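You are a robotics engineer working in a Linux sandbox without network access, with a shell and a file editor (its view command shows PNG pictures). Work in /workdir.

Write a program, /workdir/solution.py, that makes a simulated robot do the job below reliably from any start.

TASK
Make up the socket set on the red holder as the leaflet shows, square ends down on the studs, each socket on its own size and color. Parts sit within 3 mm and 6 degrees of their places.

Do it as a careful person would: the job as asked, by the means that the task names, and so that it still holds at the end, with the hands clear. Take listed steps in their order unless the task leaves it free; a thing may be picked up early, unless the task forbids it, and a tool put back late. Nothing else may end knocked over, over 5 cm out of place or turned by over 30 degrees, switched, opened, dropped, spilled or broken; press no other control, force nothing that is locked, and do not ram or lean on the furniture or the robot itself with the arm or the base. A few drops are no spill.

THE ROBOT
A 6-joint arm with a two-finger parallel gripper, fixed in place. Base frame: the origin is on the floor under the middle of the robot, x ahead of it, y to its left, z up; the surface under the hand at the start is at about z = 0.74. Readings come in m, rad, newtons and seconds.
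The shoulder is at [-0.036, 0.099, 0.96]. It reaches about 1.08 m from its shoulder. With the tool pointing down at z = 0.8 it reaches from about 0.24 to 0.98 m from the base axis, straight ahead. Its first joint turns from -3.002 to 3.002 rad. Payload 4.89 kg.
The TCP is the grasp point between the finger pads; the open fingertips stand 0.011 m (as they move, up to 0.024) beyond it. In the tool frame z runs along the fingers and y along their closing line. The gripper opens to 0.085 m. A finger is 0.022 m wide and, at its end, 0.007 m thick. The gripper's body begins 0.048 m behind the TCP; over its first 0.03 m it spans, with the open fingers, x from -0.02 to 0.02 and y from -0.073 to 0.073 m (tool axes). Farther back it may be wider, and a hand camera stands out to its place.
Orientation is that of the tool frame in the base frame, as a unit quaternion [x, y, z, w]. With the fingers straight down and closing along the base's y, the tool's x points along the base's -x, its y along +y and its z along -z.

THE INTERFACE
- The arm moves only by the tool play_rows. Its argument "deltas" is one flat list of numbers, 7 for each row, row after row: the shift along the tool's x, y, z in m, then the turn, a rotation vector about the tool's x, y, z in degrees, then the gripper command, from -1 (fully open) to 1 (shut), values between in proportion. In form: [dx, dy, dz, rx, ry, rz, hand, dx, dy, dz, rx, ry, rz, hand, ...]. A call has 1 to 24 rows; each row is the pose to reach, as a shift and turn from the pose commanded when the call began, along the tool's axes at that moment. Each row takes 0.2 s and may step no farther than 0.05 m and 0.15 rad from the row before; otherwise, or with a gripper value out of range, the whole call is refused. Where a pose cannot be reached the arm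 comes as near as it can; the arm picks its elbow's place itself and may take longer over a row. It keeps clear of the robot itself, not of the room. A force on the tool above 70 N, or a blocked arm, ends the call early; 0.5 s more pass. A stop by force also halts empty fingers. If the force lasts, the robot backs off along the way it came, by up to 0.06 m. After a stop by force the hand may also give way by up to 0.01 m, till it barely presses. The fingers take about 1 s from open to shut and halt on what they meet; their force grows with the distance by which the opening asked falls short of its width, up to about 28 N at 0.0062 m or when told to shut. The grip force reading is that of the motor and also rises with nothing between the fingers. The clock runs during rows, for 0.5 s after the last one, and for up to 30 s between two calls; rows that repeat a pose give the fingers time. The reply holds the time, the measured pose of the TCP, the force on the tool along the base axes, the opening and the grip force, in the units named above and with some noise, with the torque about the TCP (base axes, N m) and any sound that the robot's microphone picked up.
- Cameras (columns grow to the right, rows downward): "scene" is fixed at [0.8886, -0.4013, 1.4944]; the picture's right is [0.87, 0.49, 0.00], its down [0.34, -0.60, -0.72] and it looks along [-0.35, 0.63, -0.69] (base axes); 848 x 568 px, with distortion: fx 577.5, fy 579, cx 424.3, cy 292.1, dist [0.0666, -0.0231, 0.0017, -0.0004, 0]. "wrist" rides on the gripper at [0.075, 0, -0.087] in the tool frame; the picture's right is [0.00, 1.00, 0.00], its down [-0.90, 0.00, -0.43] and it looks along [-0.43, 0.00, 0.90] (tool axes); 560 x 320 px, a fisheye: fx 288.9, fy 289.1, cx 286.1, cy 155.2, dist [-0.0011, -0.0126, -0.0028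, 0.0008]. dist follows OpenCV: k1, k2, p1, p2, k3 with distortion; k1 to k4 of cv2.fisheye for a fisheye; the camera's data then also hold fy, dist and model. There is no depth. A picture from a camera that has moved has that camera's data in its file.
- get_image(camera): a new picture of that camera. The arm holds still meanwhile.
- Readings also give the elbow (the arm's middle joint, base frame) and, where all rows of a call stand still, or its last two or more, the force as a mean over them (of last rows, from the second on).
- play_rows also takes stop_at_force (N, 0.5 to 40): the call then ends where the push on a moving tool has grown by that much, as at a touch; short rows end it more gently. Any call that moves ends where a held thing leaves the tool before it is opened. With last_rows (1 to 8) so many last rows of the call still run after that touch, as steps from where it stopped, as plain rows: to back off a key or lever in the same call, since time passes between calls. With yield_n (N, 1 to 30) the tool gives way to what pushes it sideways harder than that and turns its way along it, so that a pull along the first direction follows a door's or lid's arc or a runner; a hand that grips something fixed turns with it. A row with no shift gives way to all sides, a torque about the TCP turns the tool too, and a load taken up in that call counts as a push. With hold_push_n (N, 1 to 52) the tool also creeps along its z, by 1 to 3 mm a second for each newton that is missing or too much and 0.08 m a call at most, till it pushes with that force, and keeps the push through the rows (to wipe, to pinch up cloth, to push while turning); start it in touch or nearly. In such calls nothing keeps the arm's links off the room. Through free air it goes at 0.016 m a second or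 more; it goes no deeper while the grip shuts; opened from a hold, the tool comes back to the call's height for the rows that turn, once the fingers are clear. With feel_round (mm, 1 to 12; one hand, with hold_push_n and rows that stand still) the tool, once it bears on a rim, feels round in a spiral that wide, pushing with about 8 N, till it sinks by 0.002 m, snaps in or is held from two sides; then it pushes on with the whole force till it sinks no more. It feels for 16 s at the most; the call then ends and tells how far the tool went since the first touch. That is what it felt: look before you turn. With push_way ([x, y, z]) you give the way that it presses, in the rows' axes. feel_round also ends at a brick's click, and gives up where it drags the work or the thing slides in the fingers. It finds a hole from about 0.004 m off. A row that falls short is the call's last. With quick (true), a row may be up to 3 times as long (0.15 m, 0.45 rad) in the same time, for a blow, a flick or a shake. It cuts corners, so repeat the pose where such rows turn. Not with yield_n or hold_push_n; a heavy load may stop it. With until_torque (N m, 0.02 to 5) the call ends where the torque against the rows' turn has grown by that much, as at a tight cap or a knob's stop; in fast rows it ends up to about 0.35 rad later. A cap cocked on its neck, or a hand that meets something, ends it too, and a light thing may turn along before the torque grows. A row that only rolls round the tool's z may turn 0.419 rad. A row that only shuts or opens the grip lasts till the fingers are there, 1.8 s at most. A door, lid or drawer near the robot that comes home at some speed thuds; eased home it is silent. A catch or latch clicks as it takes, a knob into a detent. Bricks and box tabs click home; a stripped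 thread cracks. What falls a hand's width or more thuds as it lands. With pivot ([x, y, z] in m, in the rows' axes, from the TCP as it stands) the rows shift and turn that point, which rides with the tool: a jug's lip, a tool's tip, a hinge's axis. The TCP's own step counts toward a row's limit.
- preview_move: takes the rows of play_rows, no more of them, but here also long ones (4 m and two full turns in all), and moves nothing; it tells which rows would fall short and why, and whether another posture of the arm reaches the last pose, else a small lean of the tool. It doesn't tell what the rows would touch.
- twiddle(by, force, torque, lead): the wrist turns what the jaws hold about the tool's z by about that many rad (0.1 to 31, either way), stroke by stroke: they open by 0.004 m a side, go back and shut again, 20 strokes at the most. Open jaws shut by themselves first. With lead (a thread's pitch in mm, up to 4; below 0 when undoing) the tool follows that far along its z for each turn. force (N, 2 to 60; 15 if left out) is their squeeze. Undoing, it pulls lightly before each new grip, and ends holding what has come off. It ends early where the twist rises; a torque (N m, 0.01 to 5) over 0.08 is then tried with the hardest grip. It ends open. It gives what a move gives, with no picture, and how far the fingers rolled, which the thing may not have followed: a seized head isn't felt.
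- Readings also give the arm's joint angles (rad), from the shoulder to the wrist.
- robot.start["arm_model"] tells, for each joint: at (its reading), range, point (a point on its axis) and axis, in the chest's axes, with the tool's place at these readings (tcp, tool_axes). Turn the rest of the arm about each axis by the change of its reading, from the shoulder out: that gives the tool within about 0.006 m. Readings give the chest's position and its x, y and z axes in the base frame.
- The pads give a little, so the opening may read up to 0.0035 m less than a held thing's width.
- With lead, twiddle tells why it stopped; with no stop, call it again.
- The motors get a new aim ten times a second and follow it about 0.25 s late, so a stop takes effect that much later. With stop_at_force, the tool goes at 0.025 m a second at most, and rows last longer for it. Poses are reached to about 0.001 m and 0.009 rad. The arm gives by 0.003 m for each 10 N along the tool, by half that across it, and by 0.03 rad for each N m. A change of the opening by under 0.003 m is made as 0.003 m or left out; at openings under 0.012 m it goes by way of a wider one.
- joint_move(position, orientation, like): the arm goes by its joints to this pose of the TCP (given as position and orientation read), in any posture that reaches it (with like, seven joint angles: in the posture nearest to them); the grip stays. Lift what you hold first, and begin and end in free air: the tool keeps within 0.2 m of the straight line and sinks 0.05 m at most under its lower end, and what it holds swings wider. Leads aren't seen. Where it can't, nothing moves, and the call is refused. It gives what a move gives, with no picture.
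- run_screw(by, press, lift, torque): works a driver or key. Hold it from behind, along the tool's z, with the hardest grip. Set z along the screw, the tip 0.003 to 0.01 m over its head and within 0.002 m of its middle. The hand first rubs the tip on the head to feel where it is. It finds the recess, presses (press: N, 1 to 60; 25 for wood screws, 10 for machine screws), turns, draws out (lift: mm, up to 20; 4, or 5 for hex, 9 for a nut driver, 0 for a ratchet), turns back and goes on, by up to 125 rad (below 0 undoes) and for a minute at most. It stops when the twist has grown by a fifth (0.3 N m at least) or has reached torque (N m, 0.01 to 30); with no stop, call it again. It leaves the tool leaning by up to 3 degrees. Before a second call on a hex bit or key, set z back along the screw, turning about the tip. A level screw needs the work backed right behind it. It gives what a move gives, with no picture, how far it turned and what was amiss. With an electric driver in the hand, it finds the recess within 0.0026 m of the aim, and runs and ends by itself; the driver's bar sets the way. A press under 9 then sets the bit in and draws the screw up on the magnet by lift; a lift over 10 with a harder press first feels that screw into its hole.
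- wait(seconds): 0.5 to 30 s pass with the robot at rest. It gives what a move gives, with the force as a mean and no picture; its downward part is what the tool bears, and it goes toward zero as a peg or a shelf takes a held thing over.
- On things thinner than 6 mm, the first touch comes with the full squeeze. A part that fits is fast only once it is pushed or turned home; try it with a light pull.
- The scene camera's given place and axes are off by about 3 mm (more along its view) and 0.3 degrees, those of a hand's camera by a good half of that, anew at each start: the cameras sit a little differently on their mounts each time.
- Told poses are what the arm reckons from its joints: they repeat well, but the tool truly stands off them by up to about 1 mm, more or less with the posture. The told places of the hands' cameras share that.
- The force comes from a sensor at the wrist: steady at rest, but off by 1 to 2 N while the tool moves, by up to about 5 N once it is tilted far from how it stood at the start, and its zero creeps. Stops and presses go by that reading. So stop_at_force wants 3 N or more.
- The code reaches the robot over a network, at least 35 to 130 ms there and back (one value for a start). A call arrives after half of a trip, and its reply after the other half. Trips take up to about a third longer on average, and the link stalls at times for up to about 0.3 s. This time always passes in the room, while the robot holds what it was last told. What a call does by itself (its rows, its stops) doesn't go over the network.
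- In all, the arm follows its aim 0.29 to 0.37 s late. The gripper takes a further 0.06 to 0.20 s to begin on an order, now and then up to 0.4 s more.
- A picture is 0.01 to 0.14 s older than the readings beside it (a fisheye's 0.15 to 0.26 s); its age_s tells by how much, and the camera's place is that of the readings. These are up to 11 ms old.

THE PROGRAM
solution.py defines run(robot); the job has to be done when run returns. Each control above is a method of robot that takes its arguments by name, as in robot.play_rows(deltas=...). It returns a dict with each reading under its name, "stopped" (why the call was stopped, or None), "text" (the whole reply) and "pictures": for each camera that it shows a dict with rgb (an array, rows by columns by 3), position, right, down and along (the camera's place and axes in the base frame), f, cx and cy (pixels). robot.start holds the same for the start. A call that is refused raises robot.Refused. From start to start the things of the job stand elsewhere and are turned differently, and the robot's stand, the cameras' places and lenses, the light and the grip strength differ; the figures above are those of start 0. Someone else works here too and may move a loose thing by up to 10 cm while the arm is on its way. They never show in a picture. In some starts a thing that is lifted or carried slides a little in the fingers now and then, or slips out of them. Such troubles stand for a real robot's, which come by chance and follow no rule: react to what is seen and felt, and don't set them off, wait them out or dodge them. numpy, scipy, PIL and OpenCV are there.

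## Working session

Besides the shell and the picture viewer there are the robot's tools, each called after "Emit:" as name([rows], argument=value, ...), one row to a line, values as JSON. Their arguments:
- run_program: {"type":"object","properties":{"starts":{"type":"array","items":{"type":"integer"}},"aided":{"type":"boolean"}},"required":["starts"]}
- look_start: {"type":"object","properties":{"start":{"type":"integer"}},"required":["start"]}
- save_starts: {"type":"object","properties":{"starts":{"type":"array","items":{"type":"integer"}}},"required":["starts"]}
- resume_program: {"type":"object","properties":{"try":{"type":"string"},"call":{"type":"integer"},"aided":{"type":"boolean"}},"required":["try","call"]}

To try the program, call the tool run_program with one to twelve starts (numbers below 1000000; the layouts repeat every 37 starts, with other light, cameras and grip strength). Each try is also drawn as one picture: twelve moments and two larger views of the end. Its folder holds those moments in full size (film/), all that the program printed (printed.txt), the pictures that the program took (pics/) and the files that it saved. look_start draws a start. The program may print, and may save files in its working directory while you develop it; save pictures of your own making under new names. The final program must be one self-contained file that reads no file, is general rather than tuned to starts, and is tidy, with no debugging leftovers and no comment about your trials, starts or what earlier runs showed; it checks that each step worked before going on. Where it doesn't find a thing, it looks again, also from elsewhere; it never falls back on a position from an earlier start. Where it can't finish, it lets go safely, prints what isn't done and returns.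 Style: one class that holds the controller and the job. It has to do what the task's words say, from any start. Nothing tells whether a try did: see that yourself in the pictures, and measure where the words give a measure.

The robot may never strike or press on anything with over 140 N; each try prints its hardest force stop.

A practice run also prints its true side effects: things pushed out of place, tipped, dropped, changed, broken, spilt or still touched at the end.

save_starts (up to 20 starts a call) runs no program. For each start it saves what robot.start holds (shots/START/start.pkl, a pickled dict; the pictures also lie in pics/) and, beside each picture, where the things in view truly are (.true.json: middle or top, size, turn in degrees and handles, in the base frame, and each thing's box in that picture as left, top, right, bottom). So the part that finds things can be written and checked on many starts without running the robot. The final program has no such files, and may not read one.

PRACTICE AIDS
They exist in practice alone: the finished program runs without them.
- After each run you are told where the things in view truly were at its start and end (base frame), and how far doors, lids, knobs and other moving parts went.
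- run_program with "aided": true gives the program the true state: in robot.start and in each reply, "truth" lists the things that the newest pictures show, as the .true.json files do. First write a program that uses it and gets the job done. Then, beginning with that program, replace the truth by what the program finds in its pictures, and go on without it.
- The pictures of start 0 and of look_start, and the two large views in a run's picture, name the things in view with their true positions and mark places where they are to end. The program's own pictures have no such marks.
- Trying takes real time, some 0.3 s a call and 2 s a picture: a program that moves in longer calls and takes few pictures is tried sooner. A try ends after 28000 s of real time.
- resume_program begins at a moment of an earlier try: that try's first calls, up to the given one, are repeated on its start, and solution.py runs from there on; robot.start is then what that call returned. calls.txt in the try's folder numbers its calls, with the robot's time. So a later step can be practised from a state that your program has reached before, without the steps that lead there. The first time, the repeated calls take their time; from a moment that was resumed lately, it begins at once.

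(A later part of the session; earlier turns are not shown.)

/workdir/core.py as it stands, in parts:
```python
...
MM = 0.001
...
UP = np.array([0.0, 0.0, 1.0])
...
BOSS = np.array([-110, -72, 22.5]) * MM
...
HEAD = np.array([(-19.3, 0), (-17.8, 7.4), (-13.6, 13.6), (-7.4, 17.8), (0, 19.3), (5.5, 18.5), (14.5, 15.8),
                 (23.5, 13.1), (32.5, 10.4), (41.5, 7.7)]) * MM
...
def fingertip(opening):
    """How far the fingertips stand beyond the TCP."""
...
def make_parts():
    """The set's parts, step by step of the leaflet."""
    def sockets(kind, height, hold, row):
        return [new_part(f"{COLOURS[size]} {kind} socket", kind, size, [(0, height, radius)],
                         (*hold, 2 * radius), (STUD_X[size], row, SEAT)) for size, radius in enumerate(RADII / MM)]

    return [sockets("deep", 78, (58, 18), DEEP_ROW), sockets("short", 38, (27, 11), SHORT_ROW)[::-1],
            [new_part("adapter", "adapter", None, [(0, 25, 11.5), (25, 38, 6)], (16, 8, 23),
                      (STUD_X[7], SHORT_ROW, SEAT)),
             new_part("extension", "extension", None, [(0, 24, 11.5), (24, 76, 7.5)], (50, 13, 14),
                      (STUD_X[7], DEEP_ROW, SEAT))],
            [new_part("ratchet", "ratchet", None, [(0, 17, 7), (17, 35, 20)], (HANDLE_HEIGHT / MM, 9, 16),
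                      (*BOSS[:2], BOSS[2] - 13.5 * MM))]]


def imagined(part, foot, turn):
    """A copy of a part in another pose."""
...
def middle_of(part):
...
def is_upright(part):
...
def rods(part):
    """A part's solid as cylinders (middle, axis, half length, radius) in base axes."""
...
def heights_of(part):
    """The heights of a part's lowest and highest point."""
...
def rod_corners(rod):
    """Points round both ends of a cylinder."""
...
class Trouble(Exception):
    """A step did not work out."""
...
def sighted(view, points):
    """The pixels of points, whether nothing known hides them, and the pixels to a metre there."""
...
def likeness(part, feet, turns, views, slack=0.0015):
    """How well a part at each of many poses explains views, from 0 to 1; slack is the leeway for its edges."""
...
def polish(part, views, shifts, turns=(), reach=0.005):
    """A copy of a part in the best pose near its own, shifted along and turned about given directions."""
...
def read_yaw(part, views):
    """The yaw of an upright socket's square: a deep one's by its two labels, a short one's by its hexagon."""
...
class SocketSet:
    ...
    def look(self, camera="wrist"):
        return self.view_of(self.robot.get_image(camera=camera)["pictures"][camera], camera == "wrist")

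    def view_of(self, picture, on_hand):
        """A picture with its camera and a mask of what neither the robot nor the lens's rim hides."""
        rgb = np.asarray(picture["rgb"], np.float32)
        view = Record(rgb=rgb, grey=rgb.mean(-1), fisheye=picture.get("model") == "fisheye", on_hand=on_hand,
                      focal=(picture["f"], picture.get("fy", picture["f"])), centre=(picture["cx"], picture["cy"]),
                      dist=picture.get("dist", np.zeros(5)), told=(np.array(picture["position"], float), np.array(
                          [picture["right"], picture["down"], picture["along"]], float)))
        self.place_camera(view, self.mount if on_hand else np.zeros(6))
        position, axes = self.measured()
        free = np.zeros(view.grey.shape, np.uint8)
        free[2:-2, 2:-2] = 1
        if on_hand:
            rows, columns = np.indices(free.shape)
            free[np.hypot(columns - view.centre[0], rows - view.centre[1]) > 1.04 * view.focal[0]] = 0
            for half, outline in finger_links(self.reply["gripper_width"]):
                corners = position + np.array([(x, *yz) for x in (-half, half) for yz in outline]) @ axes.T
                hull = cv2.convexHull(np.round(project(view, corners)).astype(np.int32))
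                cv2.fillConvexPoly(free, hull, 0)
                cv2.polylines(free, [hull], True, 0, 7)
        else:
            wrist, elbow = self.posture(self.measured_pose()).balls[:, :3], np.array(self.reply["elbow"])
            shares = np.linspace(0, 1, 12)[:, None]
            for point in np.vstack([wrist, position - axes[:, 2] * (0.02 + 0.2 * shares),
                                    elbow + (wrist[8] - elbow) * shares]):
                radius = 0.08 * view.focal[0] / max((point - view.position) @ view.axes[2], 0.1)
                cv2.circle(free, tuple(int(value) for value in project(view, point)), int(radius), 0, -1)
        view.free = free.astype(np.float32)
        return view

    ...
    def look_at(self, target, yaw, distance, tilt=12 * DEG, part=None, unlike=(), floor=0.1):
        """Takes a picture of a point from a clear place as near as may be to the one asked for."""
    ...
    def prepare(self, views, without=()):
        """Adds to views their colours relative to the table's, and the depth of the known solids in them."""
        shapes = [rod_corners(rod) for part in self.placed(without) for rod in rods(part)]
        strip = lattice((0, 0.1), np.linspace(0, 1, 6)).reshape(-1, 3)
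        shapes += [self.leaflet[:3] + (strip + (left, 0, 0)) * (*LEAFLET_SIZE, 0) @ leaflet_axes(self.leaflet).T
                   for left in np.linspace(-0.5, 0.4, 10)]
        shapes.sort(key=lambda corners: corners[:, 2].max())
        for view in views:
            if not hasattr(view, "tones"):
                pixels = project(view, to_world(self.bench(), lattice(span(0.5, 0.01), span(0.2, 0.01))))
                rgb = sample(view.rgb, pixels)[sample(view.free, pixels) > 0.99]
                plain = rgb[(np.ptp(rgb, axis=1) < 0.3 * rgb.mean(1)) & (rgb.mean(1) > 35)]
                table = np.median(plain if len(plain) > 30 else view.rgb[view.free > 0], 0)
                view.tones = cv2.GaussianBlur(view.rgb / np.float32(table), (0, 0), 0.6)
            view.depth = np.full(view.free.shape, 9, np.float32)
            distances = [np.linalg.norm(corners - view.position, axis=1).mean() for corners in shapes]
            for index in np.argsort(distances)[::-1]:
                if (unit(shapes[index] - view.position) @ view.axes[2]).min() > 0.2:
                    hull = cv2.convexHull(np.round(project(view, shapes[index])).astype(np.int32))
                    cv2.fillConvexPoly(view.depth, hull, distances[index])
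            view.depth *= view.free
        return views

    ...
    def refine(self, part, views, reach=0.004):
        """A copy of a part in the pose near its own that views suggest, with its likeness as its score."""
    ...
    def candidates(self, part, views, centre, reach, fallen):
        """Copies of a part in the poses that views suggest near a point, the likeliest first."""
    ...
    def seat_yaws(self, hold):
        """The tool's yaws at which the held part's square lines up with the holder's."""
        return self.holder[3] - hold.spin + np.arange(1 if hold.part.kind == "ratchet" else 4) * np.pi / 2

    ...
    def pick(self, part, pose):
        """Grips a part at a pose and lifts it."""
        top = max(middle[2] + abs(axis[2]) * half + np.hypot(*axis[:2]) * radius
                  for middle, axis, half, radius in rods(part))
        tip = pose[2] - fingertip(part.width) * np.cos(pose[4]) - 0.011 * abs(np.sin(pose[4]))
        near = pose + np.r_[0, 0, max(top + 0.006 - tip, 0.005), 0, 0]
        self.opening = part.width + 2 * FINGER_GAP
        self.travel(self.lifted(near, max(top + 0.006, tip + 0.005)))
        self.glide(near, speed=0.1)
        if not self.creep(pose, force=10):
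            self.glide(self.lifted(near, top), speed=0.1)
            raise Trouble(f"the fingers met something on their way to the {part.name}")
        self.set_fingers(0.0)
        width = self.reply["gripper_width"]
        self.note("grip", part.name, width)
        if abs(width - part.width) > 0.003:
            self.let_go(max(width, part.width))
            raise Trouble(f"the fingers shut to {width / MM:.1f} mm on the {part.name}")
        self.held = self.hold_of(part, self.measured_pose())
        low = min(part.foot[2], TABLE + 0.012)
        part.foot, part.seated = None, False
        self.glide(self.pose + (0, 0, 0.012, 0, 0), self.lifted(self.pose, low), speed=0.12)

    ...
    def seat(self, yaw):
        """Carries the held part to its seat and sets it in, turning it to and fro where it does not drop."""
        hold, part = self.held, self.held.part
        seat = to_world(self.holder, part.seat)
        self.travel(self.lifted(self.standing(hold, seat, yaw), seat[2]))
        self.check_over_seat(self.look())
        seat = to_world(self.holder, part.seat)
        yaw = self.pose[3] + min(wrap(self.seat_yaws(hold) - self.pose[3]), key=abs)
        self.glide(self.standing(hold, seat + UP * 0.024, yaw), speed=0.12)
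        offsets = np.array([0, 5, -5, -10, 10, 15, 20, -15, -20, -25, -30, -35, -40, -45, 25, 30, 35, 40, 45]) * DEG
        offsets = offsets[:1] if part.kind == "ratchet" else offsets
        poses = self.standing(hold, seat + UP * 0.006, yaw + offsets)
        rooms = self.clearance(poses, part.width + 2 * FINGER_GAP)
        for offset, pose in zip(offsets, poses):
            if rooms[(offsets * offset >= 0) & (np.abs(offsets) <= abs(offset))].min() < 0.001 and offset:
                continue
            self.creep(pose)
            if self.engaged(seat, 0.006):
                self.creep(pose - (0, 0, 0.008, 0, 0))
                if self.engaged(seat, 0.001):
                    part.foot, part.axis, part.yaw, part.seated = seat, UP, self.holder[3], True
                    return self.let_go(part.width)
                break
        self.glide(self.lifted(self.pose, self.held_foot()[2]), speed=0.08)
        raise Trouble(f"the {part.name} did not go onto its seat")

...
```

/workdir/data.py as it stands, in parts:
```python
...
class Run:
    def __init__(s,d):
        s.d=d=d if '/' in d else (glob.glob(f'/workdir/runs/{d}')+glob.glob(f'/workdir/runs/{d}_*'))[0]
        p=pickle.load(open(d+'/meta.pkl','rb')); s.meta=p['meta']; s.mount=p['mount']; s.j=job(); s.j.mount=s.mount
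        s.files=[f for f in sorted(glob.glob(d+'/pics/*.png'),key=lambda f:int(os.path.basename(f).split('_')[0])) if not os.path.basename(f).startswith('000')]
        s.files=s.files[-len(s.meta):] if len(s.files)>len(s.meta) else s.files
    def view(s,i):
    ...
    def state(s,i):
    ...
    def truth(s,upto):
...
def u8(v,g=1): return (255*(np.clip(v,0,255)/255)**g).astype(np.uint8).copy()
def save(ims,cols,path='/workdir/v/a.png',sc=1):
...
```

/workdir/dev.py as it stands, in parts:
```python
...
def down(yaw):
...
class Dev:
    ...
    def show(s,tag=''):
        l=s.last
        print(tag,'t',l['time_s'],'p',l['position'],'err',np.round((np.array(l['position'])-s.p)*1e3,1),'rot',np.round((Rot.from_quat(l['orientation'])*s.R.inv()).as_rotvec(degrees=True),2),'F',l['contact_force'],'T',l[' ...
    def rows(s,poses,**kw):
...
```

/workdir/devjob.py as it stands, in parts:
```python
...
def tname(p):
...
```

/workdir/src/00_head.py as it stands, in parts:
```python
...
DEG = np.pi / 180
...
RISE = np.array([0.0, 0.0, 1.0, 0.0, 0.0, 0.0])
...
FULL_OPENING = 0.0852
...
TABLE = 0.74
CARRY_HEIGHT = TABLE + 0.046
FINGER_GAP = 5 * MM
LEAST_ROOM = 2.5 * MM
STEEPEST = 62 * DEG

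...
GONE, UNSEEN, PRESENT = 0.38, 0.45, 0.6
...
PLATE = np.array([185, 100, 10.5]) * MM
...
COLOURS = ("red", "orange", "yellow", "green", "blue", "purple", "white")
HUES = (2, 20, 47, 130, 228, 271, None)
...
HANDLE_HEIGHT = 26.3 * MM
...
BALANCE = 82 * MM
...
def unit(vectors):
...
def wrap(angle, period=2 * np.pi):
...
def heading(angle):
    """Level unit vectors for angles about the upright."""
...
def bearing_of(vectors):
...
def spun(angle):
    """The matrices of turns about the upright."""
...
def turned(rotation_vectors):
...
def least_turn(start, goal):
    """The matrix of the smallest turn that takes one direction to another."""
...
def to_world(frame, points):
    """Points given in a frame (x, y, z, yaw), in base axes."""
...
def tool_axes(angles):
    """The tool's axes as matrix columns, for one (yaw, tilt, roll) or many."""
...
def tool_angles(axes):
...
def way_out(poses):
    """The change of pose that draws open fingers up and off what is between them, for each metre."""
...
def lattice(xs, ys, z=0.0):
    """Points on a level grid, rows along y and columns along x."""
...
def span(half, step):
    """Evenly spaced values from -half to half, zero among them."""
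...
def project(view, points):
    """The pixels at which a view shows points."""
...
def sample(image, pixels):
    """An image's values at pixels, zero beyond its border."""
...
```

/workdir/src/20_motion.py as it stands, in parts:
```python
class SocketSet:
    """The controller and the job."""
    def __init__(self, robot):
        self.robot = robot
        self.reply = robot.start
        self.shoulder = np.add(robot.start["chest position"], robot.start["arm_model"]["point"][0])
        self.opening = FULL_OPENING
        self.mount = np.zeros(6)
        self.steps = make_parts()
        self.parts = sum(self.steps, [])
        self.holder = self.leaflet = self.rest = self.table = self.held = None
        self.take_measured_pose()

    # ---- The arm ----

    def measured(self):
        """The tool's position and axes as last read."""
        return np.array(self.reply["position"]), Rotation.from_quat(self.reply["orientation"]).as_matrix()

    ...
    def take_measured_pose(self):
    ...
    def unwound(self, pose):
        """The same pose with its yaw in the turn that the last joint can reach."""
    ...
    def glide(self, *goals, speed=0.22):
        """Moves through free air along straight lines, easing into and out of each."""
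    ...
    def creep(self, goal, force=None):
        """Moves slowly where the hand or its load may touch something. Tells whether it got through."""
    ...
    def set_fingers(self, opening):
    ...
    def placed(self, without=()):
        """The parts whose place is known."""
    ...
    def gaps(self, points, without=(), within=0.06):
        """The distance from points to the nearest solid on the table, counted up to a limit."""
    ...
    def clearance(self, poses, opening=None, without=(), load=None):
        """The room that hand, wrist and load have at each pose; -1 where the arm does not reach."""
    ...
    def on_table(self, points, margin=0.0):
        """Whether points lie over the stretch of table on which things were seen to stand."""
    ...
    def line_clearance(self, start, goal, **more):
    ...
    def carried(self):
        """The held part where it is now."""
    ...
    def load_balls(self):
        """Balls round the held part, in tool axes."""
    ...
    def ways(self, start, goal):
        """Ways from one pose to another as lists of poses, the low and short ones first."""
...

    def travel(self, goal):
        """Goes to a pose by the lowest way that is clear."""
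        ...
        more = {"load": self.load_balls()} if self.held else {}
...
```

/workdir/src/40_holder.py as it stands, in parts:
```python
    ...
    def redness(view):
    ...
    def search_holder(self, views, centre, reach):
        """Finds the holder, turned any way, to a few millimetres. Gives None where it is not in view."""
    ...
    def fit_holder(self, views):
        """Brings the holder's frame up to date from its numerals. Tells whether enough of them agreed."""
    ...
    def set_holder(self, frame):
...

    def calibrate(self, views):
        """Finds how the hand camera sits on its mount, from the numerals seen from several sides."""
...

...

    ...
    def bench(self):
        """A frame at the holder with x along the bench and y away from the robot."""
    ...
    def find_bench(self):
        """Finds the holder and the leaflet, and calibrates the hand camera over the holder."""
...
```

```bash
cd /workdir && cat > t_r.py <<'E'
from data import *
r=Run('012'); print([(i,m['stage']) for i,m in enumerate(r.meta) if i>68]); i=len(r.meta)-1
j=r.state(i); p=j.parts[-1]; v=r.view(i); print(j.fit_holder([v]),r.truth(i)[tname(p)],r.truth(i)['socket holder'])
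j.prepare([v],[p]); ims=[]
o=polish(p,[v],np.eye(3)[:2],UP); print((o.foot-j.holder[:3])@spun(j.holder[3])/MM,o.score,{k:round(x[0],2) for k,x in likeness.terms.items()})
fr=np.r_[to_world(j.holder,BOSS*(1,1,0)),j.holder[3]]
for z in (0.0415,0.0355):
    g=lattice(np.arange(-30,245,0.25)*MM,np.arange(-30,30,0.25)*MM,z)
    im=u8(sample(v.rgb,project(v,to_world(fr,g))),0.7)
    for x in range(-30,245,10): im[:6+8*(x%50==0),(x+30)*4]=(0,255,0); im[118:123,(x+30)*4]=(0,255,0)
    for q in np.vstack([HEAD,HEAD*(1,-1)])/MM: cv2.circle(im,(int((q[0]+30)*4),int((q[1]+30)*4)),2,(0,0,255),-1)
    ims.append(im)
print((v.position-fr[:3])@spun(fr[3]))
save(ims,1)
E
python t_r.py
```

```text
[(69, 'ratchet'), (70, 'ratchet')]
True {'name': 'half inch ratchet', 'centre': [0.463, 0.157, 0.762], 'size': [0.249, 0.04, 0.035], 'yaw': -41.0, 'tilt': 180, 'foot_top_z': [0.744, 0.779]} {'name': 'socket holder', 'centre': [0.588, 0.249, 0.759], 'size': [0.37, 0.2, 0.039], 'yaw': -46.0, 'tilt': 0, 'foot_top_z': [0.74, 0.779]}
[-101.692085    -72.41337178    9.        ] 0.46501499741407 {'left': np.float64(0.72), 'right': np.float64(0.55), 'end': np.float64(0.41), 'head left': np.float64(0.36), 'head right': np.float64(0.48), 'lever': np.float64(0.36)}
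[ 0.00704876 -0.00182523  0.23204707]
```

View /workdir/v/a.png

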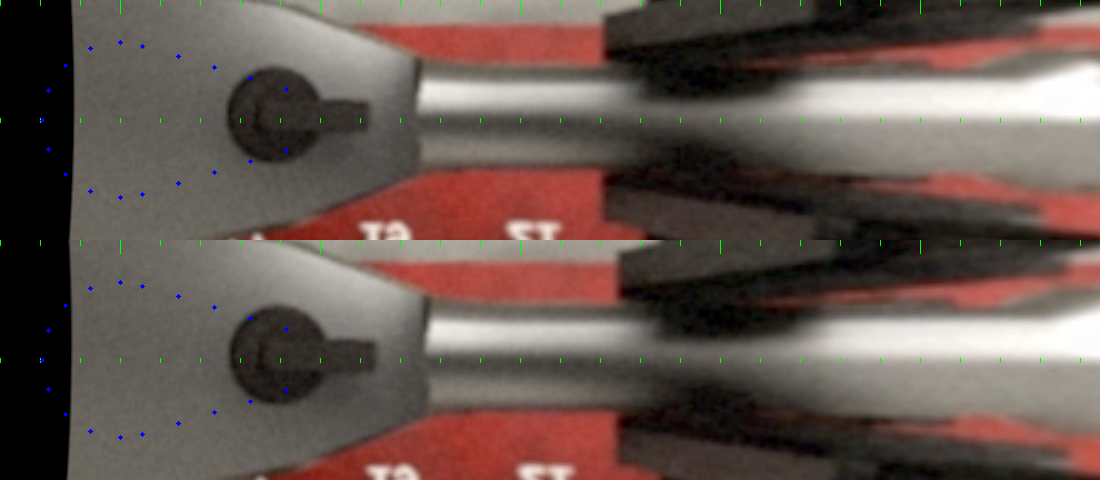

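```bash
cd /workdir && python - <<'E'
s=open('src/20_motion.py').read()
s=s.replace('''            self.take_measured_pose()
        return self.reply["stopped"]
''','''            self.take_measured_pose()
        if self.held and self.reply["gripper_width"] < self.held.width - 0.005:
            part, place, self.held = self.held.part, middle_of(self.carried()), None
            self.lose(part, place)
            raise Trouble(f"the {part.name} slipped out of the fingers")
        return self.reply["stopped"]
''')
a=s.index("    def travel(self, goal)")
s=s[:a]+'''    def clear_above(self, pose, **more):
        """The lowest pose at or straight above a given one that has ample room, or else the most."""
        poses = pose + RISE * np.arange(0, 0.17, 0.01)[:, None]
        return poses[np.minimum(self.clearance(poses, **more), AMPLE_ROOM).argmax()]

    def travel(self, goal):
        """Goes to a pose by the lowest way that is clear. Where room is short at either end, it goes straight up or down."""
        more = {"load": self.load_balls()} if self.held else {}
        goal = self.unwound(np.asarray(goal, float))
        start, end = self.clear_above(self.pose, **more), self.clear_above(goal, **more)
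        need = np.clip(self.clearance([start, end], **more).min(), 0.003, AMPLE_ROOM) - 0.001
        for way in [[]] + self.ways(start, end):
            way = [start, *way, end]
            if all(self.line_clearance(first, last, **more).min() >= need for first, last in zip(way[:-1], way[1:])):
                return self.glide(*way, goal, speed=0.14 if self.held else 0.22)
        raise Trouble("there is no clear way for the arm")
'''
open('src/20_motion.py','w').write(s)
s=open('src/00_head.py').read()
s=s.replace('''FINGER_GAP = 5 * MM
LEAST_ROOM = 2.5 * MM
''','''PICK_GAP, RELEASE_GAP = 5 * MM, 3 * MM
LEAST_ROOM, AMPLE_ROOM = 2 * MM, 13 * MM
''')
open('src/00_head.py','w').write(s)
s=open('src/45_score.py').read()
s=s.replace("        shapes.sort(key=lambda corners: corners[:, 2].max())\n","")
open('src/45_score.py','w').write(s)
s=open('src/40_holder.py').read()
s=s.replace('''    def calibrate(self, views):''','''    def check_holder(self, view):
        """Makes sure by its numerals, or else its border, that the holder is where it was; finds it anew if not."""
        if self.fit_holder([view]):
            return
        outward = heading(np.arange(120) * 3 * DEG) * PLATE
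        border = outward / np.abs(outward / PLATE).max(-1, keepdims=True)
        normals = np.where(np.abs(border) > PLATE - 1e-6, np.sign(border), 0) * 0.004
        red = self.redness(view)
        (inner, top, foot), seen = zip(*((sample(red, pixels), seen) for pixels, seen, _ in (
            sighted(view, to_world(self.holder, points))
            for points in (border - normals + UP * PLATE[2], border + normals + UP * PLATE[2], border + normals))))
        seen = np.min(seen, 0) > 0
        self.note("border", seen.sum(), (inner - np.minimum(top, foot) > 0.4)[seen].mean())
        if seen.sum() < 6 or (inner - np.minimum(top, foot) > 0.4)[seen].mean() < 0.7:
            self.find_holder_again()

    def find_holder_again(self):
        self.glide(self.clear_above(np.r_[self.pose[:2], max(self.pose[2], TABLE + 0.16), self.pose[3:]]), speed=0.1)
        before, views = self.holder, []
        for side in (-1, 1):
            views.append(self.look_at(to_world(before, (side * 0.06, -0.02, 0)), self.pose[3], 0.32, 0, floor=0.18))
        if not self.fit_holder(views):
            frame = self.search_holder(views, before, 0.15)
            if frame is None:
                raise Trouble("the holder was not found again")
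            self.set_holder(frame)
            self.fit_holder(views)
        if np.abs(wrap(self.holder - before)).max() > 0.02:
            raise Trouble("the holder has been moved")

    def calibrate(self, views):''')
open('src/40_holder.py','w').write(s)
E
cat > src/50_parts.py <<'E'

    @staticmethod
    def adopt(part, found):
        part.foot, part.turn = found.foot, found.turn

    @staticmethod
    def lose(part, place):
        part.foot, part.seated, part.last_place, part.felt = None, False, place, []

    def views_round(self, point, distance, count, turn=0.0):
        """Pictures of a point from evenly spread sides."""
        self.opening = FULL_OPENING
        yaws = sorted(self.unwound(np.r_[point, self.bench()[3] + turn + index * 2 * np.pi / count, 0, 0])[3]
                      for index in range(count))
        yaws = yaws if abs(yaws[0] - self.pose[3]) < abs(yaws[-1] - self.pose[3]) else yaws[::-1]
        return [self.look_at(point, yaw, distance, tilt=0, floor=0.14) for yaw in yaws]

    def close_views(self, part, floor=0.1):
        """Two close pictures of a part from different sides."""
        self.opening = FULL_OPENING
        target, distance = middle_of(part) + UP * 0.004, 0.18
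        if part.kind == "ratchet":
            target, distance = target - part.turn[:, 0] * 0.05, 0.2
        first = self.look_at(target, self.pose[3], distance, part=part, floor=floor)
        return [first, self.look_at(target, self.pose[3], distance, part=part, floor=floor, unlike=[self.pose[3]])]

    def survey(self, views):
        """Finds the parts as they stand at the start, the easiest first."""
        for side in (-1, 1):
            views = views + self.views_round(to_world(self.bench(), (side * 0.34, 0.02, 0.02)), 0.33, 4)
        for part in sorted(self.parts, key=lambda part: {"ratchet": 1, "adapter": 3, "extension": 4}.get(
                part.kind, 2 * (part.size == len(HUES) - 1))):
            reach = (0.35, 0.3) if part.kind == "ratchet" else (0.6, 0.33)
            found = self.candidates(part, views, self.holder, reach, fallen=False)
            self.note("survey", part.name, [round(copy.score, 2) for copy in found])
            if found and found[0].score > PRESENT - 0.05:
                self.adopt(part, found[0])
                if part.kind == "ratchet":
                    self.rest = np.r_[part.foot[:2], self.holder[2], bearing_of(part.turn[:, 0])]
        points = [*to_world(self.holder, lattice(PLATE[0] * np.array([-1, 1]), PLATE[1] * np.array([-1, 1])).reshape(-1, 3))]
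        self.table = cv2.convexHull(np.float32(points + [middle_of(part) for part in self.placed()])[:, :2].copy())

    def review(self, views, without=()):
        """Checks that the loose parts which views show are still where they were."""
        for part in self.placed(without):
            if not part.seated and likeness(part, part.foot, part.turn, self.prepare(views, [part]), 0.002)[0] < GONE:
                found = self.refine(part, views)
                self.note("review", part.name, found.score)
                if found.score > PRESENT:
                    self.adopt(part, found)
                elif found.score < UNSEEN + 0.05:
                    self.lose(part, middle_of(part))

    def inspect(self, part):
        """Measures a part's pose from close by, and checks its neighbours on the way."""
        views = self.prepare(self.close_views(part), [part])
        found = self.refine(part, views)
        if np.linalg.norm(middle_of(found) - middle_of(part)) > 0.003:
            found = self.refine(found, views)
        self.note("inspect", found.score, (middle_of(found) - middle_of(part)) / MM)
        if found.score < PRESENT:
            self.lose(part, middle_of(part))
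            raise Trouble(f"the {part.name} is no longer where it was")
        if part.size is not None and is_upright(found):
            found.turn = spun(read_yaw(found, views))
        self.adopt(part, found)
        known = len(self.placed())
        self.review(views, [part])
        if len(self.placed()) < known:
            raise Trouble(f"a neighbour of the {part.name} is no longer where it was")

    def shows_seated(self, part, views):
        """Whether views show a part right down on its seat."""
        rises = np.arange(-4, 18) * MM
        scores = likeness(part, to_world(self.holder, part.seat) + UP * rises[:, None], spun(self.holder[3]),
                          self.prepare(views, [part]))
        self.note("seated?", part.name, rises[scores.argmax()] / MM, scores.max())
        return scores.max() > PRESENT - 0.05 and rises[scores.argmax()] < 0.004

    def searches(self, part):
        """Ever wider sets of pictures in which to search for a part, each with the stretch that it covers."""
        if part.last_place is not None:
            place = np.r_[part.last_place[:2], TABLE + 0.02]
            yield self.views_round(place, 0.27, 4, part.searches * 0.6), place, (0.17, 0.17)
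        for places, distance, count in ((((-0.34, 0), (0, 0), (0.34, 0)), 0.33, 4),
                                        (((-0.45, 0), (-0.22, 0.1), (-0.15, -0.15), (0, 0.13), (0.15, -0.15),
                                          (0.22, 0.1), (0.45, 0)), 0.25, 3)):
            yield [view for place in places for view in self.views_round(
                to_world(self.bench(), (*place, 0.02)), distance, count, 0.8 * part.searches)], self.holder, (0.64, 0.36)

    def seek(self, part):
        """Searches for a part that has been moved or has fallen."""
        part.searches += 1
        for views, centre, reach in self.searches(part):
            self.fit_holder(views)
            self.review(views)
            if self.shows_seated(part, views):
                part.seated = True
                return self.set_holder(self.holder)
            for found in self.candidates(part, views, centre, reach, fallen=True)[:3]:
                self.note("candidate", found.score, middle_of(found), found.turn[:, 2])
                if found.score > PRESENT - 0.1:
                    close = self.close_views(found, floor=0.125)
                    near = [view for view in views if np.linalg.norm(view.position - found.foot) < 0.36]
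                    found = self.candidates(part, close + near, middle_of(found), (0.016, 0.016), fallen=True)[:1]
                    self.note("checked", [(copy.score, middle_of(copy), copy.turn[:, 2]) for copy in found])
                    if found and found[0].score > PRESENT:
                        part.searches = 0
                        return self.adopt(part, found[0])

    def check_seats(self, parts):
        """Looks whether parts are on their seats; those that are not count as lost."""
        self.opening = FULL_OPENING
        places = (-0.11, 0.0, 0.11) if len(parts) > 2 else [middle_of(parts[0]) @ spun(self.holder[3])[:, 0]
                                                             - self.holder[:3] @ spun(self.holder[3])[:, 0]]
        views = [self.look_at(to_world(self.holder, (x, 0, 0.04)), self.holder[3] + np.pi / 2, 0.22, floor=0.125)
                 for x in places]
        self.fit_holder(views)
        for part in parts:
            if not self.shows_seated(part, views) and not self.shows_seated(part, self.close_views(part, 0.125)):
                self.lose(part, middle_of(part))
E
cat > src/70_handle.py <<'E'

    # ---- Planning a grip ----

    @staticmethod
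    def grasps(part, tilt, roll=0.0, by_ends=False):
        """The grips on a part at one tilt and one roll about its length, each with the way it then sits in the hand."""
        axis, lying = part.turn[:, 2], abs(part.turn[2, 2]) < 0.97
        along = part.grip_height if axis[2] > 0.97 else min(part.grip_height, 0.6 * part.height)
        point, width, spine = part.foot + axis * along, part.width, axis
        if part.kind == "ratchet":
            point, spine = part.foot + part.turn @ (BALANCE, 0, HANDLE_HEIGHT), part.turn[:, 0]
            yaws = bearing_of(spine) + np.array([0, np.pi])
        elif by_ends:
            point, width, yaws = middle_of(part), part.height, bearing_of(axis) + np.array([0.5, -0.5]) * np.pi
        elif lying:
            yaws = bearing_of(axis) + np.array([0, np.pi])
        else:
            yaws = bearing_of(part.turn[:, 0]) + np.arange(0, 360, 90 if part.kind == "extension" else 5) * DEG
        grasps, tip = [], fingertip(width)
        lowest = max(heights_of(part)[0], TABLE, point[2] - (min(part.radius, 0.012) if lying else 1)) + 0.0032
        for yaw in yaws:
            axes = tool_axes((yaw, tilt, 0))
            if by_ends or not (lying or part.kind == "ratchet"):
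                axes = least_turn(axes[:, 1], axis * np.sign(axes[:, 1] @ axis) if by_ends
                                  else unit(axes[:, 1] - axis * (axes[:, 1] @ axis))) @ axes
            axes = turned(spine * roll) @ axes
            pose = np.r_[point - axes[:, 2] * (tip - part.grip_depth), tool_angles(axes)]
            corner = pose[2] + tip * axes[2, 2] - 0.011 * abs(axes[2, 0])
            pose += way_out(pose) * max(lowest - corner, 0)
            foot, turn = (part.foot - pose[:3]) @ axes, axes.T @ part.turn
            grasps.append(Record(part=part, pose=pose, width=width, foot=foot, turn=turn, upright=tool_angles(turn.T)))
        return grasps

    @staticmethod
    def placing(hold, point, yaws, slant=None, anchor=(0, 0, 0)):
        """Tool poses that bring a point of the held part to a place; upright, unless a (tilt, roll) is given."""
        yaws = np.asarray(yaws, float)[..., None]
        angles = np.concatenate([yaws, 0 * yaws + (hold.upright[1:] if slant is None else slant)], -1)
        return np.concatenate([point - tool_axes(angles) @ (hold.foot + hold.turn @ anchor), angles], -1)

    def shaft_clearance(self, poses, hold, gap):
        """The room that the hand, open round a part, has on its way in to poses."""
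        poses = np.asarray(poses)[..., None, :]
        way = way_out(poses) * np.array([0, 0.012, 0.03, 0.03, 0.03])[:, None] + np.outer((0, 0, 0, 0.025, 0.06), RISE)
        return self.clearance(poses + way, min(hold.width + 2 * gap, FULL_OPENING), [hold.part]).min(-1)

    @staticmethod
    def twists(part):
        """The turns about a seat at which a part's square may drop in, the likeliest first."""
        likely = {"ratchet": [0], "deep": [0, 5, -5, -10, 10], "extension": [0, 5, -5, -10, 10],
                  "short": [0, 4, -4, -29, -34, -25, 29, 34, 25]}.get(part.kind, [])
        sweep = [] if part.kind == "ratchet" else [*range(0, 46, 5), *range(-5, -46, -5)]
        return np.array(likely or sweep) * DEG, np.array(likely + sweep) * DEG

    def seat_yaws(self, hold):
        """The tool's yaws at which the held part's square lines up with the holder's."""
        return self.holder[3] + hold.upright[0] + np.arange(1 if hold.part.kind == "ratchet" else 4) * np.pi / 2

    def plan_fitting(self, part, least):
        """The best grip that takes a part straight to its seat, and the tool's yaw there; or None."""
        ratchet = part.kind == "ratchet"
        if not (ratchet or part.turn[2, 2] > 0.97):
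            return None
        seat, best = to_world(self.holder, part.seat), (-np.inf, None)
        window = span(np.abs(self.twists(part)[0]).max(), 5 * DEG)
        rolls = span(45, 9) * DEG if ratchet and not is_upright(part) else [0]
        for tilt, roll in sorted(((tilt, roll) for tilt in span(24, 8) * DEG for roll in rolls),
                                 key=lambda slant: np.abs(slant).sum()):
            if best[0] > 0.005 - 0.02 * abs(tilt) - 0.005 * abs(roll):
                break
            grasps = [grasp for grasp in self.grasps(part, tilt, roll) if np.abs(grasp.upright[1:]).max() < 50 * DEG]
            picking = self.shaft_clearance([grasp.pose for grasp in grasps], grasps[0], PICK_GAP) if grasps else [-1]
            if max(picking) < least:
                continue
            circle = self.holder[3] + np.arange(72) * 5 * DEG
            for index, (grasp, room) in enumerate(zip(grasps, picking)):
                if index == 0 or ratchet:
                    placing = self.shaft_clearance(self.placing(grasp, seat, circle), grasp, RELEASE_GAP)
                for yaw in self.seat_yaws(grasp):
                    steps = np.round((yaw + window - circle[0]) / (5 * DEG)).astype(int) % 72
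                    tightest = min(room, placing[steps].min())
                    pick, place = self.unwound(grasp.pose), self.unwound(self.placing(grasp, seat, yaw))
                    score = (min(tightest, 0.009) - 0.02 * abs(tilt) - 0.005 * max(abs(roll), abs(grasp.upright[2]))
                             - 0.0004 * (abs(pick[3] - self.pose[3]) + abs(place[3] - pick[3])))
                    if tightest >= least and score > best[0]:
                        best = score, (grasp, yaw)
        return best[1]

    def free_spots(self, part, near):
        """Places on the table, well within reach, with room all round; the best and nearest to a point first."""
        spots = to_world(np.r_[self.holder[:3], self.bench()[3]], lattice(span(0.45, 0.015), span(0.24, 0.015)).reshape(-1, 3))
        room = np.minimum(*(self.gaps(spots + UP * height, [part], 0.1) for height in (0.005, 0.05)))
        reach = np.linalg.norm(spots[:, :2] - self.shoulder[:2], axis=1)
        usable = self.on_table(spots, 0.01) & (room > part.radius + 0.02) & (reach > 0.42) & (reach < 0.86)
        cost = (np.linalg.norm(spots - near, axis=1) + 8 * (0.1 - room) + 2 * np.maximum(reach - 0.75, 0)
                + 0.1 * ~self.on_table(spots, 0.04))
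        chosen = []
        for spot in spots[usable][np.argsort(cost[usable])]:
            if len(chosen) < 14 and all(np.linalg.norm(spot - other) > 0.035 for other in chosen):
                chosen.append(spot)
        return chosen

    def plan_putting(self, hold, pose, spots, lay):
        """A clear pose that stands the held part on one of some spots, or lays it there; or None."""
        part, slant, yaws = hold.part, hold.upright[1:], pose[3] + span(180, 10)[1:] * DEG
        if lay:
            axes = tool_axes(pose[3:])
            spine = axes @ hold.turn[:, 0 if part.kind == "ratchet" else 2]
            level = unit(spine * (1, 1, 0)) if abs(spine[2]) < 0.97 else heading(pose[3]) * np.sign(pose[4] * spine[2])
            slant = tool_angles(least_turn(spine, level) @ axes)[1:]
        for spot in spots if abs(slant[0]) < STEEPEST and abs(slant[1]) < 45 * DEG else ():
            poses = (self.placing(hold, spot + UP * part.radius, yaws, slant, part.middle) if lay
                     else self.placing(hold, spot, yaws))
            rooms = self.shaft_clearance(poses, hold, PICK_GAP)
            turns = np.array([abs(self.unwound(place)[3] - self.unwound(pose)[3]) for place in poses])
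            for index in np.argsort(0.001 * turns - np.minimum(rooms, 0.006))[:6]:
                axes = tool_axes(poses[index, 3:])
                copy = imagined(part, poses[index, :3] + axes @ hold.foot, axes @ hold.turn)
                body = np.vstack([rod_corners(rod) for rod in rods(copy)])
                if rooms[index] >= LEAST_ROOM and self.gaps(body, [part]).min() > 0.015:
                    return poses[index]
        return None

    def plan_moving(self, part, least, away_from=None):
        """A grip on a part and a pose that stands it on a free spot, or failing that lays it there; or None."""
        spots = [spot for spot in self.free_spots(part, middle_of(part))
                 if away_from is None or np.linalg.norm(spot - away_from) > 0.12]
        lying = abs(part.turn[2, 2]) < 0.97 or part.kind == "ratchet"
        for lay in (True,) if part.kind == "ratchet" else (False,) if part.turn[2, 2] > 0.97 else (False, True):
            options = []
            for by_ends in (False, True)[:1 + (lay and lying and part.kind != "ratchet")]:
                for tilt in span(60, 6) * DEG:
                    for roll in span(30, 15) * DEG if lying and not by_ends else [0]:
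                        grasps = [grasp for grasp in self.grasps(part, tilt, roll, by_ends)
                                  if lay or np.abs(grasp.upright[1:]).max() < STEEPEST]
                        if grasps and (lying or not lay or abs(tilt) > np.pi / 2 - STEEPEST):
                            rooms = self.shaft_clearance([grasp.pose for grasp in grasps], grasps[0], PICK_GAP)
                            options += [(min(room, 0.006) - 0.003 * by_ends - 0.008 * abs(roll)
                                         - 0.008 * max(abs(tilt), abs(tilt) * lying if lay else abs(grasp.upright[1]))
                                         - 0.0004 * abs(self.unwound(grasp.pose)[3] - self.pose[3]), grasp)
                                        for grasp, room in zip(grasps, rooms) if room >= least]
            for _, grasp in sorted(options, key=lambda option: -option[0])[:8]:
                place = self.plan_putting(grasp, grasp.pose, spots, lay)
                if place is not None:
                    return grasp, place
        return None

    # ---- Handling ----

    def carrying(self, pose):
        """A pose raised so that the held part clears the studs."""
        axes = tool_axes(pose[3:])
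        lowest = heights_of(imagined(self.held.part, pose[:3] + axes @ self.held.foot, axes @ self.held.turn))[0]
        return pose + RISE * max(CARRY_HEIGHT - lowest, 0.02)

    def above(self, part, pose, width):
        """The pose on the way out from a grip at which the fingertips are just clear of the part's top."""
        axes = tool_axes(pose[3:])
        tip = pose[2] + fingertip(width) * axes[2, 2] - 0.011 * abs(axes[2, 0])
        return pose + way_out(pose) * max(heights_of(part)[1] + 0.007 - tip, 0.005)

    def pick(self, grasp):
        """Grips a part and lifts it. Tells whether it did; the extension may first have to be gripped another way."""
        part, pose = grasp.part, self.unwound(grasp.pose)
        near = self.above(part, pose, grasp.width)
        self.opening = min(grasp.width + 2 * PICK_GAP, FULL_OPENING)
        self.travel(near + RISE * 0.012)
        if not self.creep(pose, force=10):
            raise Trouble(f"the fingers met something on their way to the {part.name}")
        self.set_fingers(0.0)
        width = self.reply["gripper_width"]
        self.note("grip", part.name, width)
        if part.kind == "extension" and is_upright(part) and 0.0155 < width < 0.02 and len(part.felt) < 4:
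            self.feel_square(part, pose[3], width)
            self.let_go(part, width, PICK_GAP)
            return False
        if not -0.003 < width - grasp.width < (0.005 if part.kind == "extension" else 0.003):
            self.let_go(part, max(width, grasp.width), PICK_GAP)
            raise Trouble(f"the fingers shut to {width / MM:.1f} mm on the {part.name}")
        grasp.foot = grasp.foot + (pose[:3] - self.measured()[0]) @ tool_axes(pose[3:]) * (1, 0, 1)
        self.held, part.foot, part.seated = grasp, None, False
        self.glide(self.pose + RISE * 0.012, self.carrying(self.pose), speed=0.1)
        return True

    @staticmethod
    def feel_square(part, yaw, width):
        """Narrows down the extension's yaw by the widths at which the fingers met the corners of its square."""
        part.felt.append((yaw, width))
        yaws = np.arange(90) * DEG
        misfit = sum((0.0125 * (np.abs(np.cos(yaws - yaw)) + np.abs(np.sin(yaws - yaw))) - width) ** 2
                     for yaw, width in part.felt)
        part.turn = spun(yaws[misfit.argmin()])

    def let_go(self, part, width, gap):
        """Opens the fingers a little and draws them off a part."""
        self.held = None
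        self.set_fingers(min(width + 2 * gap, FULL_OPENING))
        self.take_measured_pose()
        clear = self.above(part, self.pose, self.opening)
        self.glide(clear, self.clear_above(clear, opening=FULL_OPENING), speed=0.1)

    def put(self, pose):
        """Sets the held part down on the table."""
        part, pose = self.held.part, self.unwound(pose)
        self.travel(self.carrying(pose))
        self.glide(pose + RISE * 0.022, speed=0.1)
        self.creep(pose - RISE * 0.006, force=4)
        self.creep(self.pose + RISE * 0.0005)
        there = self.carried()
        if is_upright(there):
            there.turn = spun(bearing_of(there.turn[:, 0]))
        there.foot = there.foot + UP * (self.holder[2] - heights_of(there)[0])
        self.adopt(part, there)
        part.felt = []
        self.let_go(part, self.held.width, PICK_GAP)

    def measure_slide(self, view):
        """Brings the hold up to date with how far a picture shows the part to have slid down in the fingers."""
        there, slides = self.carried(), np.arange(-20, 22, 0.5) * MM
        scores = likeness(there, there.foot - UP * slides[:, None], there.turn, self.prepare([view]), 0.001)
        slide = slides[scores.argmax()]
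        self.note("slide", slide / MM, scores.max(), scores[40])
        if abs(slide) > 0.002 and scores.max() > max(PRESENT - 0.1, scores[np.abs(slides) < 0.0012].max() + 0.04):
            self.held.foot = self.held.foot - slide * self.measured()[1][2]

    def pressed_to(self, yaw, rise):
        """Presses the held part towards a height over its seat. Tells whether it got there."""
        seat = to_world(self.holder, self.held.part.seat)
        self.creep(self.placing(self.held, seat + UP * rise, yaw))
        self.note("press", round((self.carried().foot[2] - seat[2]) / MM, 1), round((yaw - self.yaw0) / DEG), self.reply["wrist_torque"][2])
        return self.carried().foot[2] - seat[2] < max(rise, 0.001) + 0.0018

    def seat(self, yaw):
        """Carries the held part to its seat and sets it in, turning it to and fro where it does not drop."""
        hold, part = self.held, self.held.part
        self.travel(self.carrying(self.placing(hold, to_world(self.holder, part.seat), yaw)))
        view = self.look()
        self.measure_slide(view)
        self.check_holder(view)
        seat = to_world(self.holder, part.seat)
        yaw = self.yaw0 = self.unwound(self.placing(hold, seat, yaw + min(wrap(self.seat_yaws(hold) - yaw), key=abs)))[3]
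        self.travel(self.carrying(self.placing(hold, seat, yaw)))
        self.glide(self.placing(hold, seat + UP * 0.026, yaw), speed=0.08)
        twists = self.twists(part)[1]
        rooms = self.clearance(self.placing(hold, seat, yaw + twists), hold.width + 2 * RELEASE_GAP)
        twists = [twist for twist in twists
                  if not twist or rooms[(twists * twist >= 0) & (np.abs(twists) <= abs(twist))].min() > 0]
        for count, twist in enumerate(twists):
            engaged = self.pressed_to(yaw + twist, 0.006)
            if not engaged and count in (0, len(twists) - 1):
                self.measure_slide(self.look())
                engaged = self.pressed_to(yaw + twist, 0.006)
            if engaged:
                home = self.pressed_to(yaw + twist, -0.002)
                if not home:
                    self.measure_slide(self.look())
                if home or self.pressed_to(yaw + twist, -0.005):
                    part.seated = True
                    self.set_holder(self.holder)
                    return self.let_go(part, hold.width, RELEASE_GAP)
        raise Trouble(f"the {part.name} did not go onto its seat")
E
cat > src/80_job.py <<'E'

    # ---- The job ----

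    def note(self, *words):
        pass

    def fit(self, part):
        """One step towards getting a part onto its seat: there directly, or else to a better place first."""
        self.inspect(part)
        for least in (LEAST_ROOM, 0, -0.003):
            while plan := self.plan_fitting(part, least):
                if self.pick(plan[0]):
                    return self.seat(plan[1])
            while plan := self.plan_moving(part, least):
                if self.pick(plan[0]):
                    return self.put(plan[1])
            for other in sorted(self.placed([part]), key=lambda other: np.linalg.norm(middle_of(other) - middle_of(part))):
                if (not other.seated and other.kind != "ratchet" and least == LEAST_ROOM
                        and np.linalg.norm(middle_of(other) - middle_of(part)) < 0.09):
                    self.inspect(other)
                    while plan := self.plan_moving(other, least, middle_of(part)):
                        if self.pick(plan[0]):
                            return self.put(plan[1])
        raise Trouble(f"there is no room to grip the {part.name}")

    def recover(self):
        """Leaves the hand empty and above the parts. What it holds goes to a free spot, or else straight down."""
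        for attempt in range(4):
            try:
                self.take_measured_pose()
                self.set_fingers(self.opening)
                if self.held:
                    self.glide(self.carrying(self.pose), speed=0.06)
                    part, there = self.held.part, middle_of(self.carried())
                    spots = self.free_spots(part, there)
                    for lay in (False, True) if attempt < 2 else ():
                        pose = self.held and self.plan_putting(self.held, self.pose, spots, lay)
                        if pose is not None:
                            self.put(pose)
                if self.held:
                    self.creep(self.pose - RISE * (heights_of(self.carried())[0] - TABLE), force=4)
                    there, width = self.carried(), self.held.width
                    self.lose(self.held.part, middle_of(there))
                    self.let_go(there, width, RELEASE_GAP)
                out = self.pose + way_out(self.pose) * 0.02
                top = np.r_[out[:2], max(out[2], TABLE + 0.135), out[3:]]
                return self.glide(out, self.clear_above(top, opening=FULL_OPENING), speed=0.1)
            except (Trouble, self.robot.Refused) as trouble:
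                self.note("TROUBLE in recover", trouble)

    def make_up(self, step):
        """Seats the parts of one step of the leaflet, and looks whether they sit."""
        checked = False
        while True:
            lost = [part for part in self.parts if part.foot is None and part.searches < 2]
            waiting = [part for part in self.placed() if not part.seated and part.misses < 10
                       and any(part is other for other in step)]
            seated = [part for part in step if part.seated]
            try:
                if lost:
                    self.seek(lost[0])
                elif waiting:
                    part, checked = min(waiting, key=lambda part: part.misses // 4), False
                    part.misses += 1
                    self.fit(part)
                elif checked or not seated:
                    return
                else:
                    checked = True
                    self.check_seats(seated)
            except (Trouble, self.robot.Refused) as trouble:
                self.note("TROUBLE", trouble)
                self.recover()

    def work(self):
        try:
            self.survey(self.find_bench())
            for step in self.steps + [self.parts]:
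                self.make_up(step)
        except (Trouble, self.robot.Refused) as trouble:
            print(f"Stopped: {trouble}.")
        self.recover()
        missing = [part.name for part in self.parts if not part.seated]
        print(f"Not done: {', '.join(missing)}." if missing else "The socket set is made up.")


def run(robot):
    SocketSet(robot).work()
E
cat > devjob.py <<'E'
"development wrapper: logs; with aided runs also notes the errors against the truth"
import pickle, traceback, time
from core import *
def tname(p):
    return {'adapter':'square drive adapter','extension':'short extension','ratchet':'half inch ratchet'}.get(p.kind) or f"{COLOURS[p.size]} banded {'deep ' if p.kind=='deep' else ''}socket"
def truth_pose(p,t):
    c=np.array(t['centre']); yaw=t['yaw']*DEG
    if p.kind=='ratchet': return c-heading(yaw)*0.1045-UP*0.0175,UP,yaw
    return c-UP*p.height/2,UP,yaw
def fmt(x):
    if isinstance(x,(float,np.floating)): return f'{x:.4g}'
    if isinstance(x,np.ndarray): return '['+' '.join(f'{v:.3f}'.rstrip('0') for v in x.ravel())+']'
    if isinstance(x,(list,tuple)): return '('+' '.join(fmt(v) for v in x)+')'
    return str(x)
class Logged(SocketSet):
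    stage='start'
    def __init__(s,robot):
        s.log=[]; s.meta=[]; s.truth={}; s.ncall=0; s.t0=time.time()
        class Wrap:
            start=robot.start; Refused=robot.Refused
            def __getattr__(_,n):
                def f(**k):
                    r=getattr(robot,n)(**k); s.ncall+=1
                    if r.get('stopped'): s.note('STOP',r['stopped'][:150],r['contact_force'])
                    if n=='get_image': s.absorb(r)
                    return r
                return f
        super().__init__(Wrap()); s.absorb(robot.start)
    def absorb(s,r):
        s.last_truth=r.get('truth')
        for t in r.get('truth') or []: s.truth[t['name']]=t
    def note(s,*w):
        s.log.append(f"[{s.ncall} p{len(s.meta)} {s.reply['time_s']:.0f}s] "+' '.join(fmt(x) for x in w))
    def look(s,camera='wrist'):
        v=super().look(camera)
        s.meta.append(dict(call=s.ncall,camera=camera,stage=s.stage,truth=s.last_truth,mount=s.mount.copy(),holder=s.holder,leaflet=s.leaflet,rest=s.rest,table=s.table,
            reply={k:s.reply[k] for k in ('position','orientation','gripper_width','elbow')},
            parts=[(p.foot,p.turn,p.seated) for p in s.parts],
            held=s.held and dict(vars(s.held),part=[p is s.held.part for p in s.parts].index(True))))
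        return v
    def now(s,part):
        for t in s.last_truth or []:
            if t['name']==tname(part): return t
    def fit(s,part):
        s.stage=part.name; s.note('--',part.name); super().fit(part)
    def seek(s,part):
        s.stage='seek '+part.name; s.note('SEEK',part.name,part.last_place); super().seek(part); s.note('SOUGHT',part.foot is not None and (middle_of(part),part.turn[:,2]),s.truth.get(tname(part)))
    def check_seats(s,parts):
        s.stage='check'; super().check_seats(parts)
    def inspect(s,part):
        super().inspect(part); t=s.now(part)
        if t: s.note('true-mine',np.round((t['centre']-middle_of(part))/MM,1),'tilt',t['tilt'],'yaw',round(wrap(t['yaw']*DEG-bearing_of(part.turn[:,0]),np.pi/2)/DEG))
    def measure_slide(s,view):
        t=s.now(s.held.part)
        if t: s.note('held true-mine',np.round((t['centre']-middle_of(s.carried()))/MM,1),'tilt',t['tilt'])
        super().measure_slide(view)
    def pick(s,g):
        s.note('pick',g.pose[:3],np.round(g.pose[3:]/DEG),'w',g.width,'room',s.shaft_clearance([g.pose],g,PICK_GAP)[0]); return super().pick(g)
    def put(s,pose):
        s.note('PUT',pose[:3],np.round(pose[3:]/DEG)); super().put(pose)
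    def go(s,f=None):
        try: (f or s.work)()
        except Exception: s.note(traceback.format_exc()); print(traceback.format_exc()[-500:])
        pickle.dump(dict(meta=s.meta,mount=s.mount,holder=s.holder),open('meta.pkl','wb')); open('log.txt','w').write('\n'.join(s.log)+'\n')
        print('calls',s.ncall,'pics',len(s.meta),'sim',round(s.reply['time_s']),'real',round(time.time()-s.t0)); print('\n'.join(l[:85] for l in s.log if 'TROUBLE' in l)[:500])
E
cat > solution.py <<'E'
import sys
sys.path.insert(0, '/workdir')
from devjob import *
def run(robot):
    Logged(robot).go()
E
python build.py; cat > t_plan.py <<'E'
from data import *
import time,sys
r=Run(sys.argv[1]); j=r.state(4); views=[r.view(i) for i in range(12)]
j.views_round=lambda *a:[]; j.note=lambda *w:print(w[1][:9],*[float(x) for x in w[2]],end='|')
t=time.time(); j.survey(views); print(time.time()-t)
for p in j.parts:
    t=time.time(); pl=j.plan_fitting(p,LEAST_ROOM); t1=time.time()-t; t=time.time(); pm=j.plan_moving(p,LEAST_ROOM)
    print(p.name[:10],pl and np.round(pl[0].pose[3:]/DEG),round(t1,1),pm and np.round(pm[1][3:]/DEG),round(time.time()-t,1),end=' | ')
    p.seated=True; j.set_holder(j.holder)
E
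python t_plan.py 013_start1
```

```text
red deep  0.76 0.42|orange de 0.82 0.43|yellow de 0.84 0.45|green dee 0.8 0.45|blue deep 0.8 0.37|purple de 0.82 0.34|purple sh 0.7 0.49|blue shor 0.76 0.61|green sho 0.75 0.38|yellow sh 0.74 0.36|orange sh 0.8 0.41|red short 0.75 0.5|ratchet 0.64 0.57 0.56 0.49 0.47|white dee 0.78 0.68|white sho 0.77 0.7|adapter 0.75 0.45|extension 0.67 0.55|28.643853187561035
red deep s [-125.  -16.    0.] 0.3 [ 0. 12.  0.] 1.0 | orange dee [0. 0. 0.] 0.3 [0. 0. 0.] 2.2 | yellow dee [0. 0. 0.] 0.4 [0. 0. 0.] 2.6 | green deep [0. 0. 0.] 0.4 [0. 0. 0.] 2.8 | blue deep  [0. 0. 0.] 0.5 [0. 0. 0.] 2.8 | purple dee [0. 0. 0.] 0.4 [0. 0. 0.] 2.5 | white deep [0. 0. 0.] 0.3 [0. 0. 0.] 2.0 | white shor [0. 0. 0.] 0.4 [0. 0. 0.] 2.0 | purple sho None 3.3 [0. 0. 0.] 2.5 | blue short [0. 0. 0.] 1.6 [0. 0. 0.] 3.0 | green shor [0. 0. 0.] 0.4 [0. 0. 0.] 2.7 | yellow sho [0. 0. 0.] 0.4 [0. 0. 0.] 2.4 | orange sho None 1.7 [ 0. 18.  0.] 1.0 | red short  [0. 0. 0.] 0.3 [0. 0. 0.] 2.3 | adapter [0. 0. 0.] 0.4 [0. 0. 0.] 2.9 | extension None 0.2 [ 0. 18.  0.] 0.4 | ratchet [-51.   0.   0.] 0.2 [-31.  -0.   0.] 1.8 | 
```

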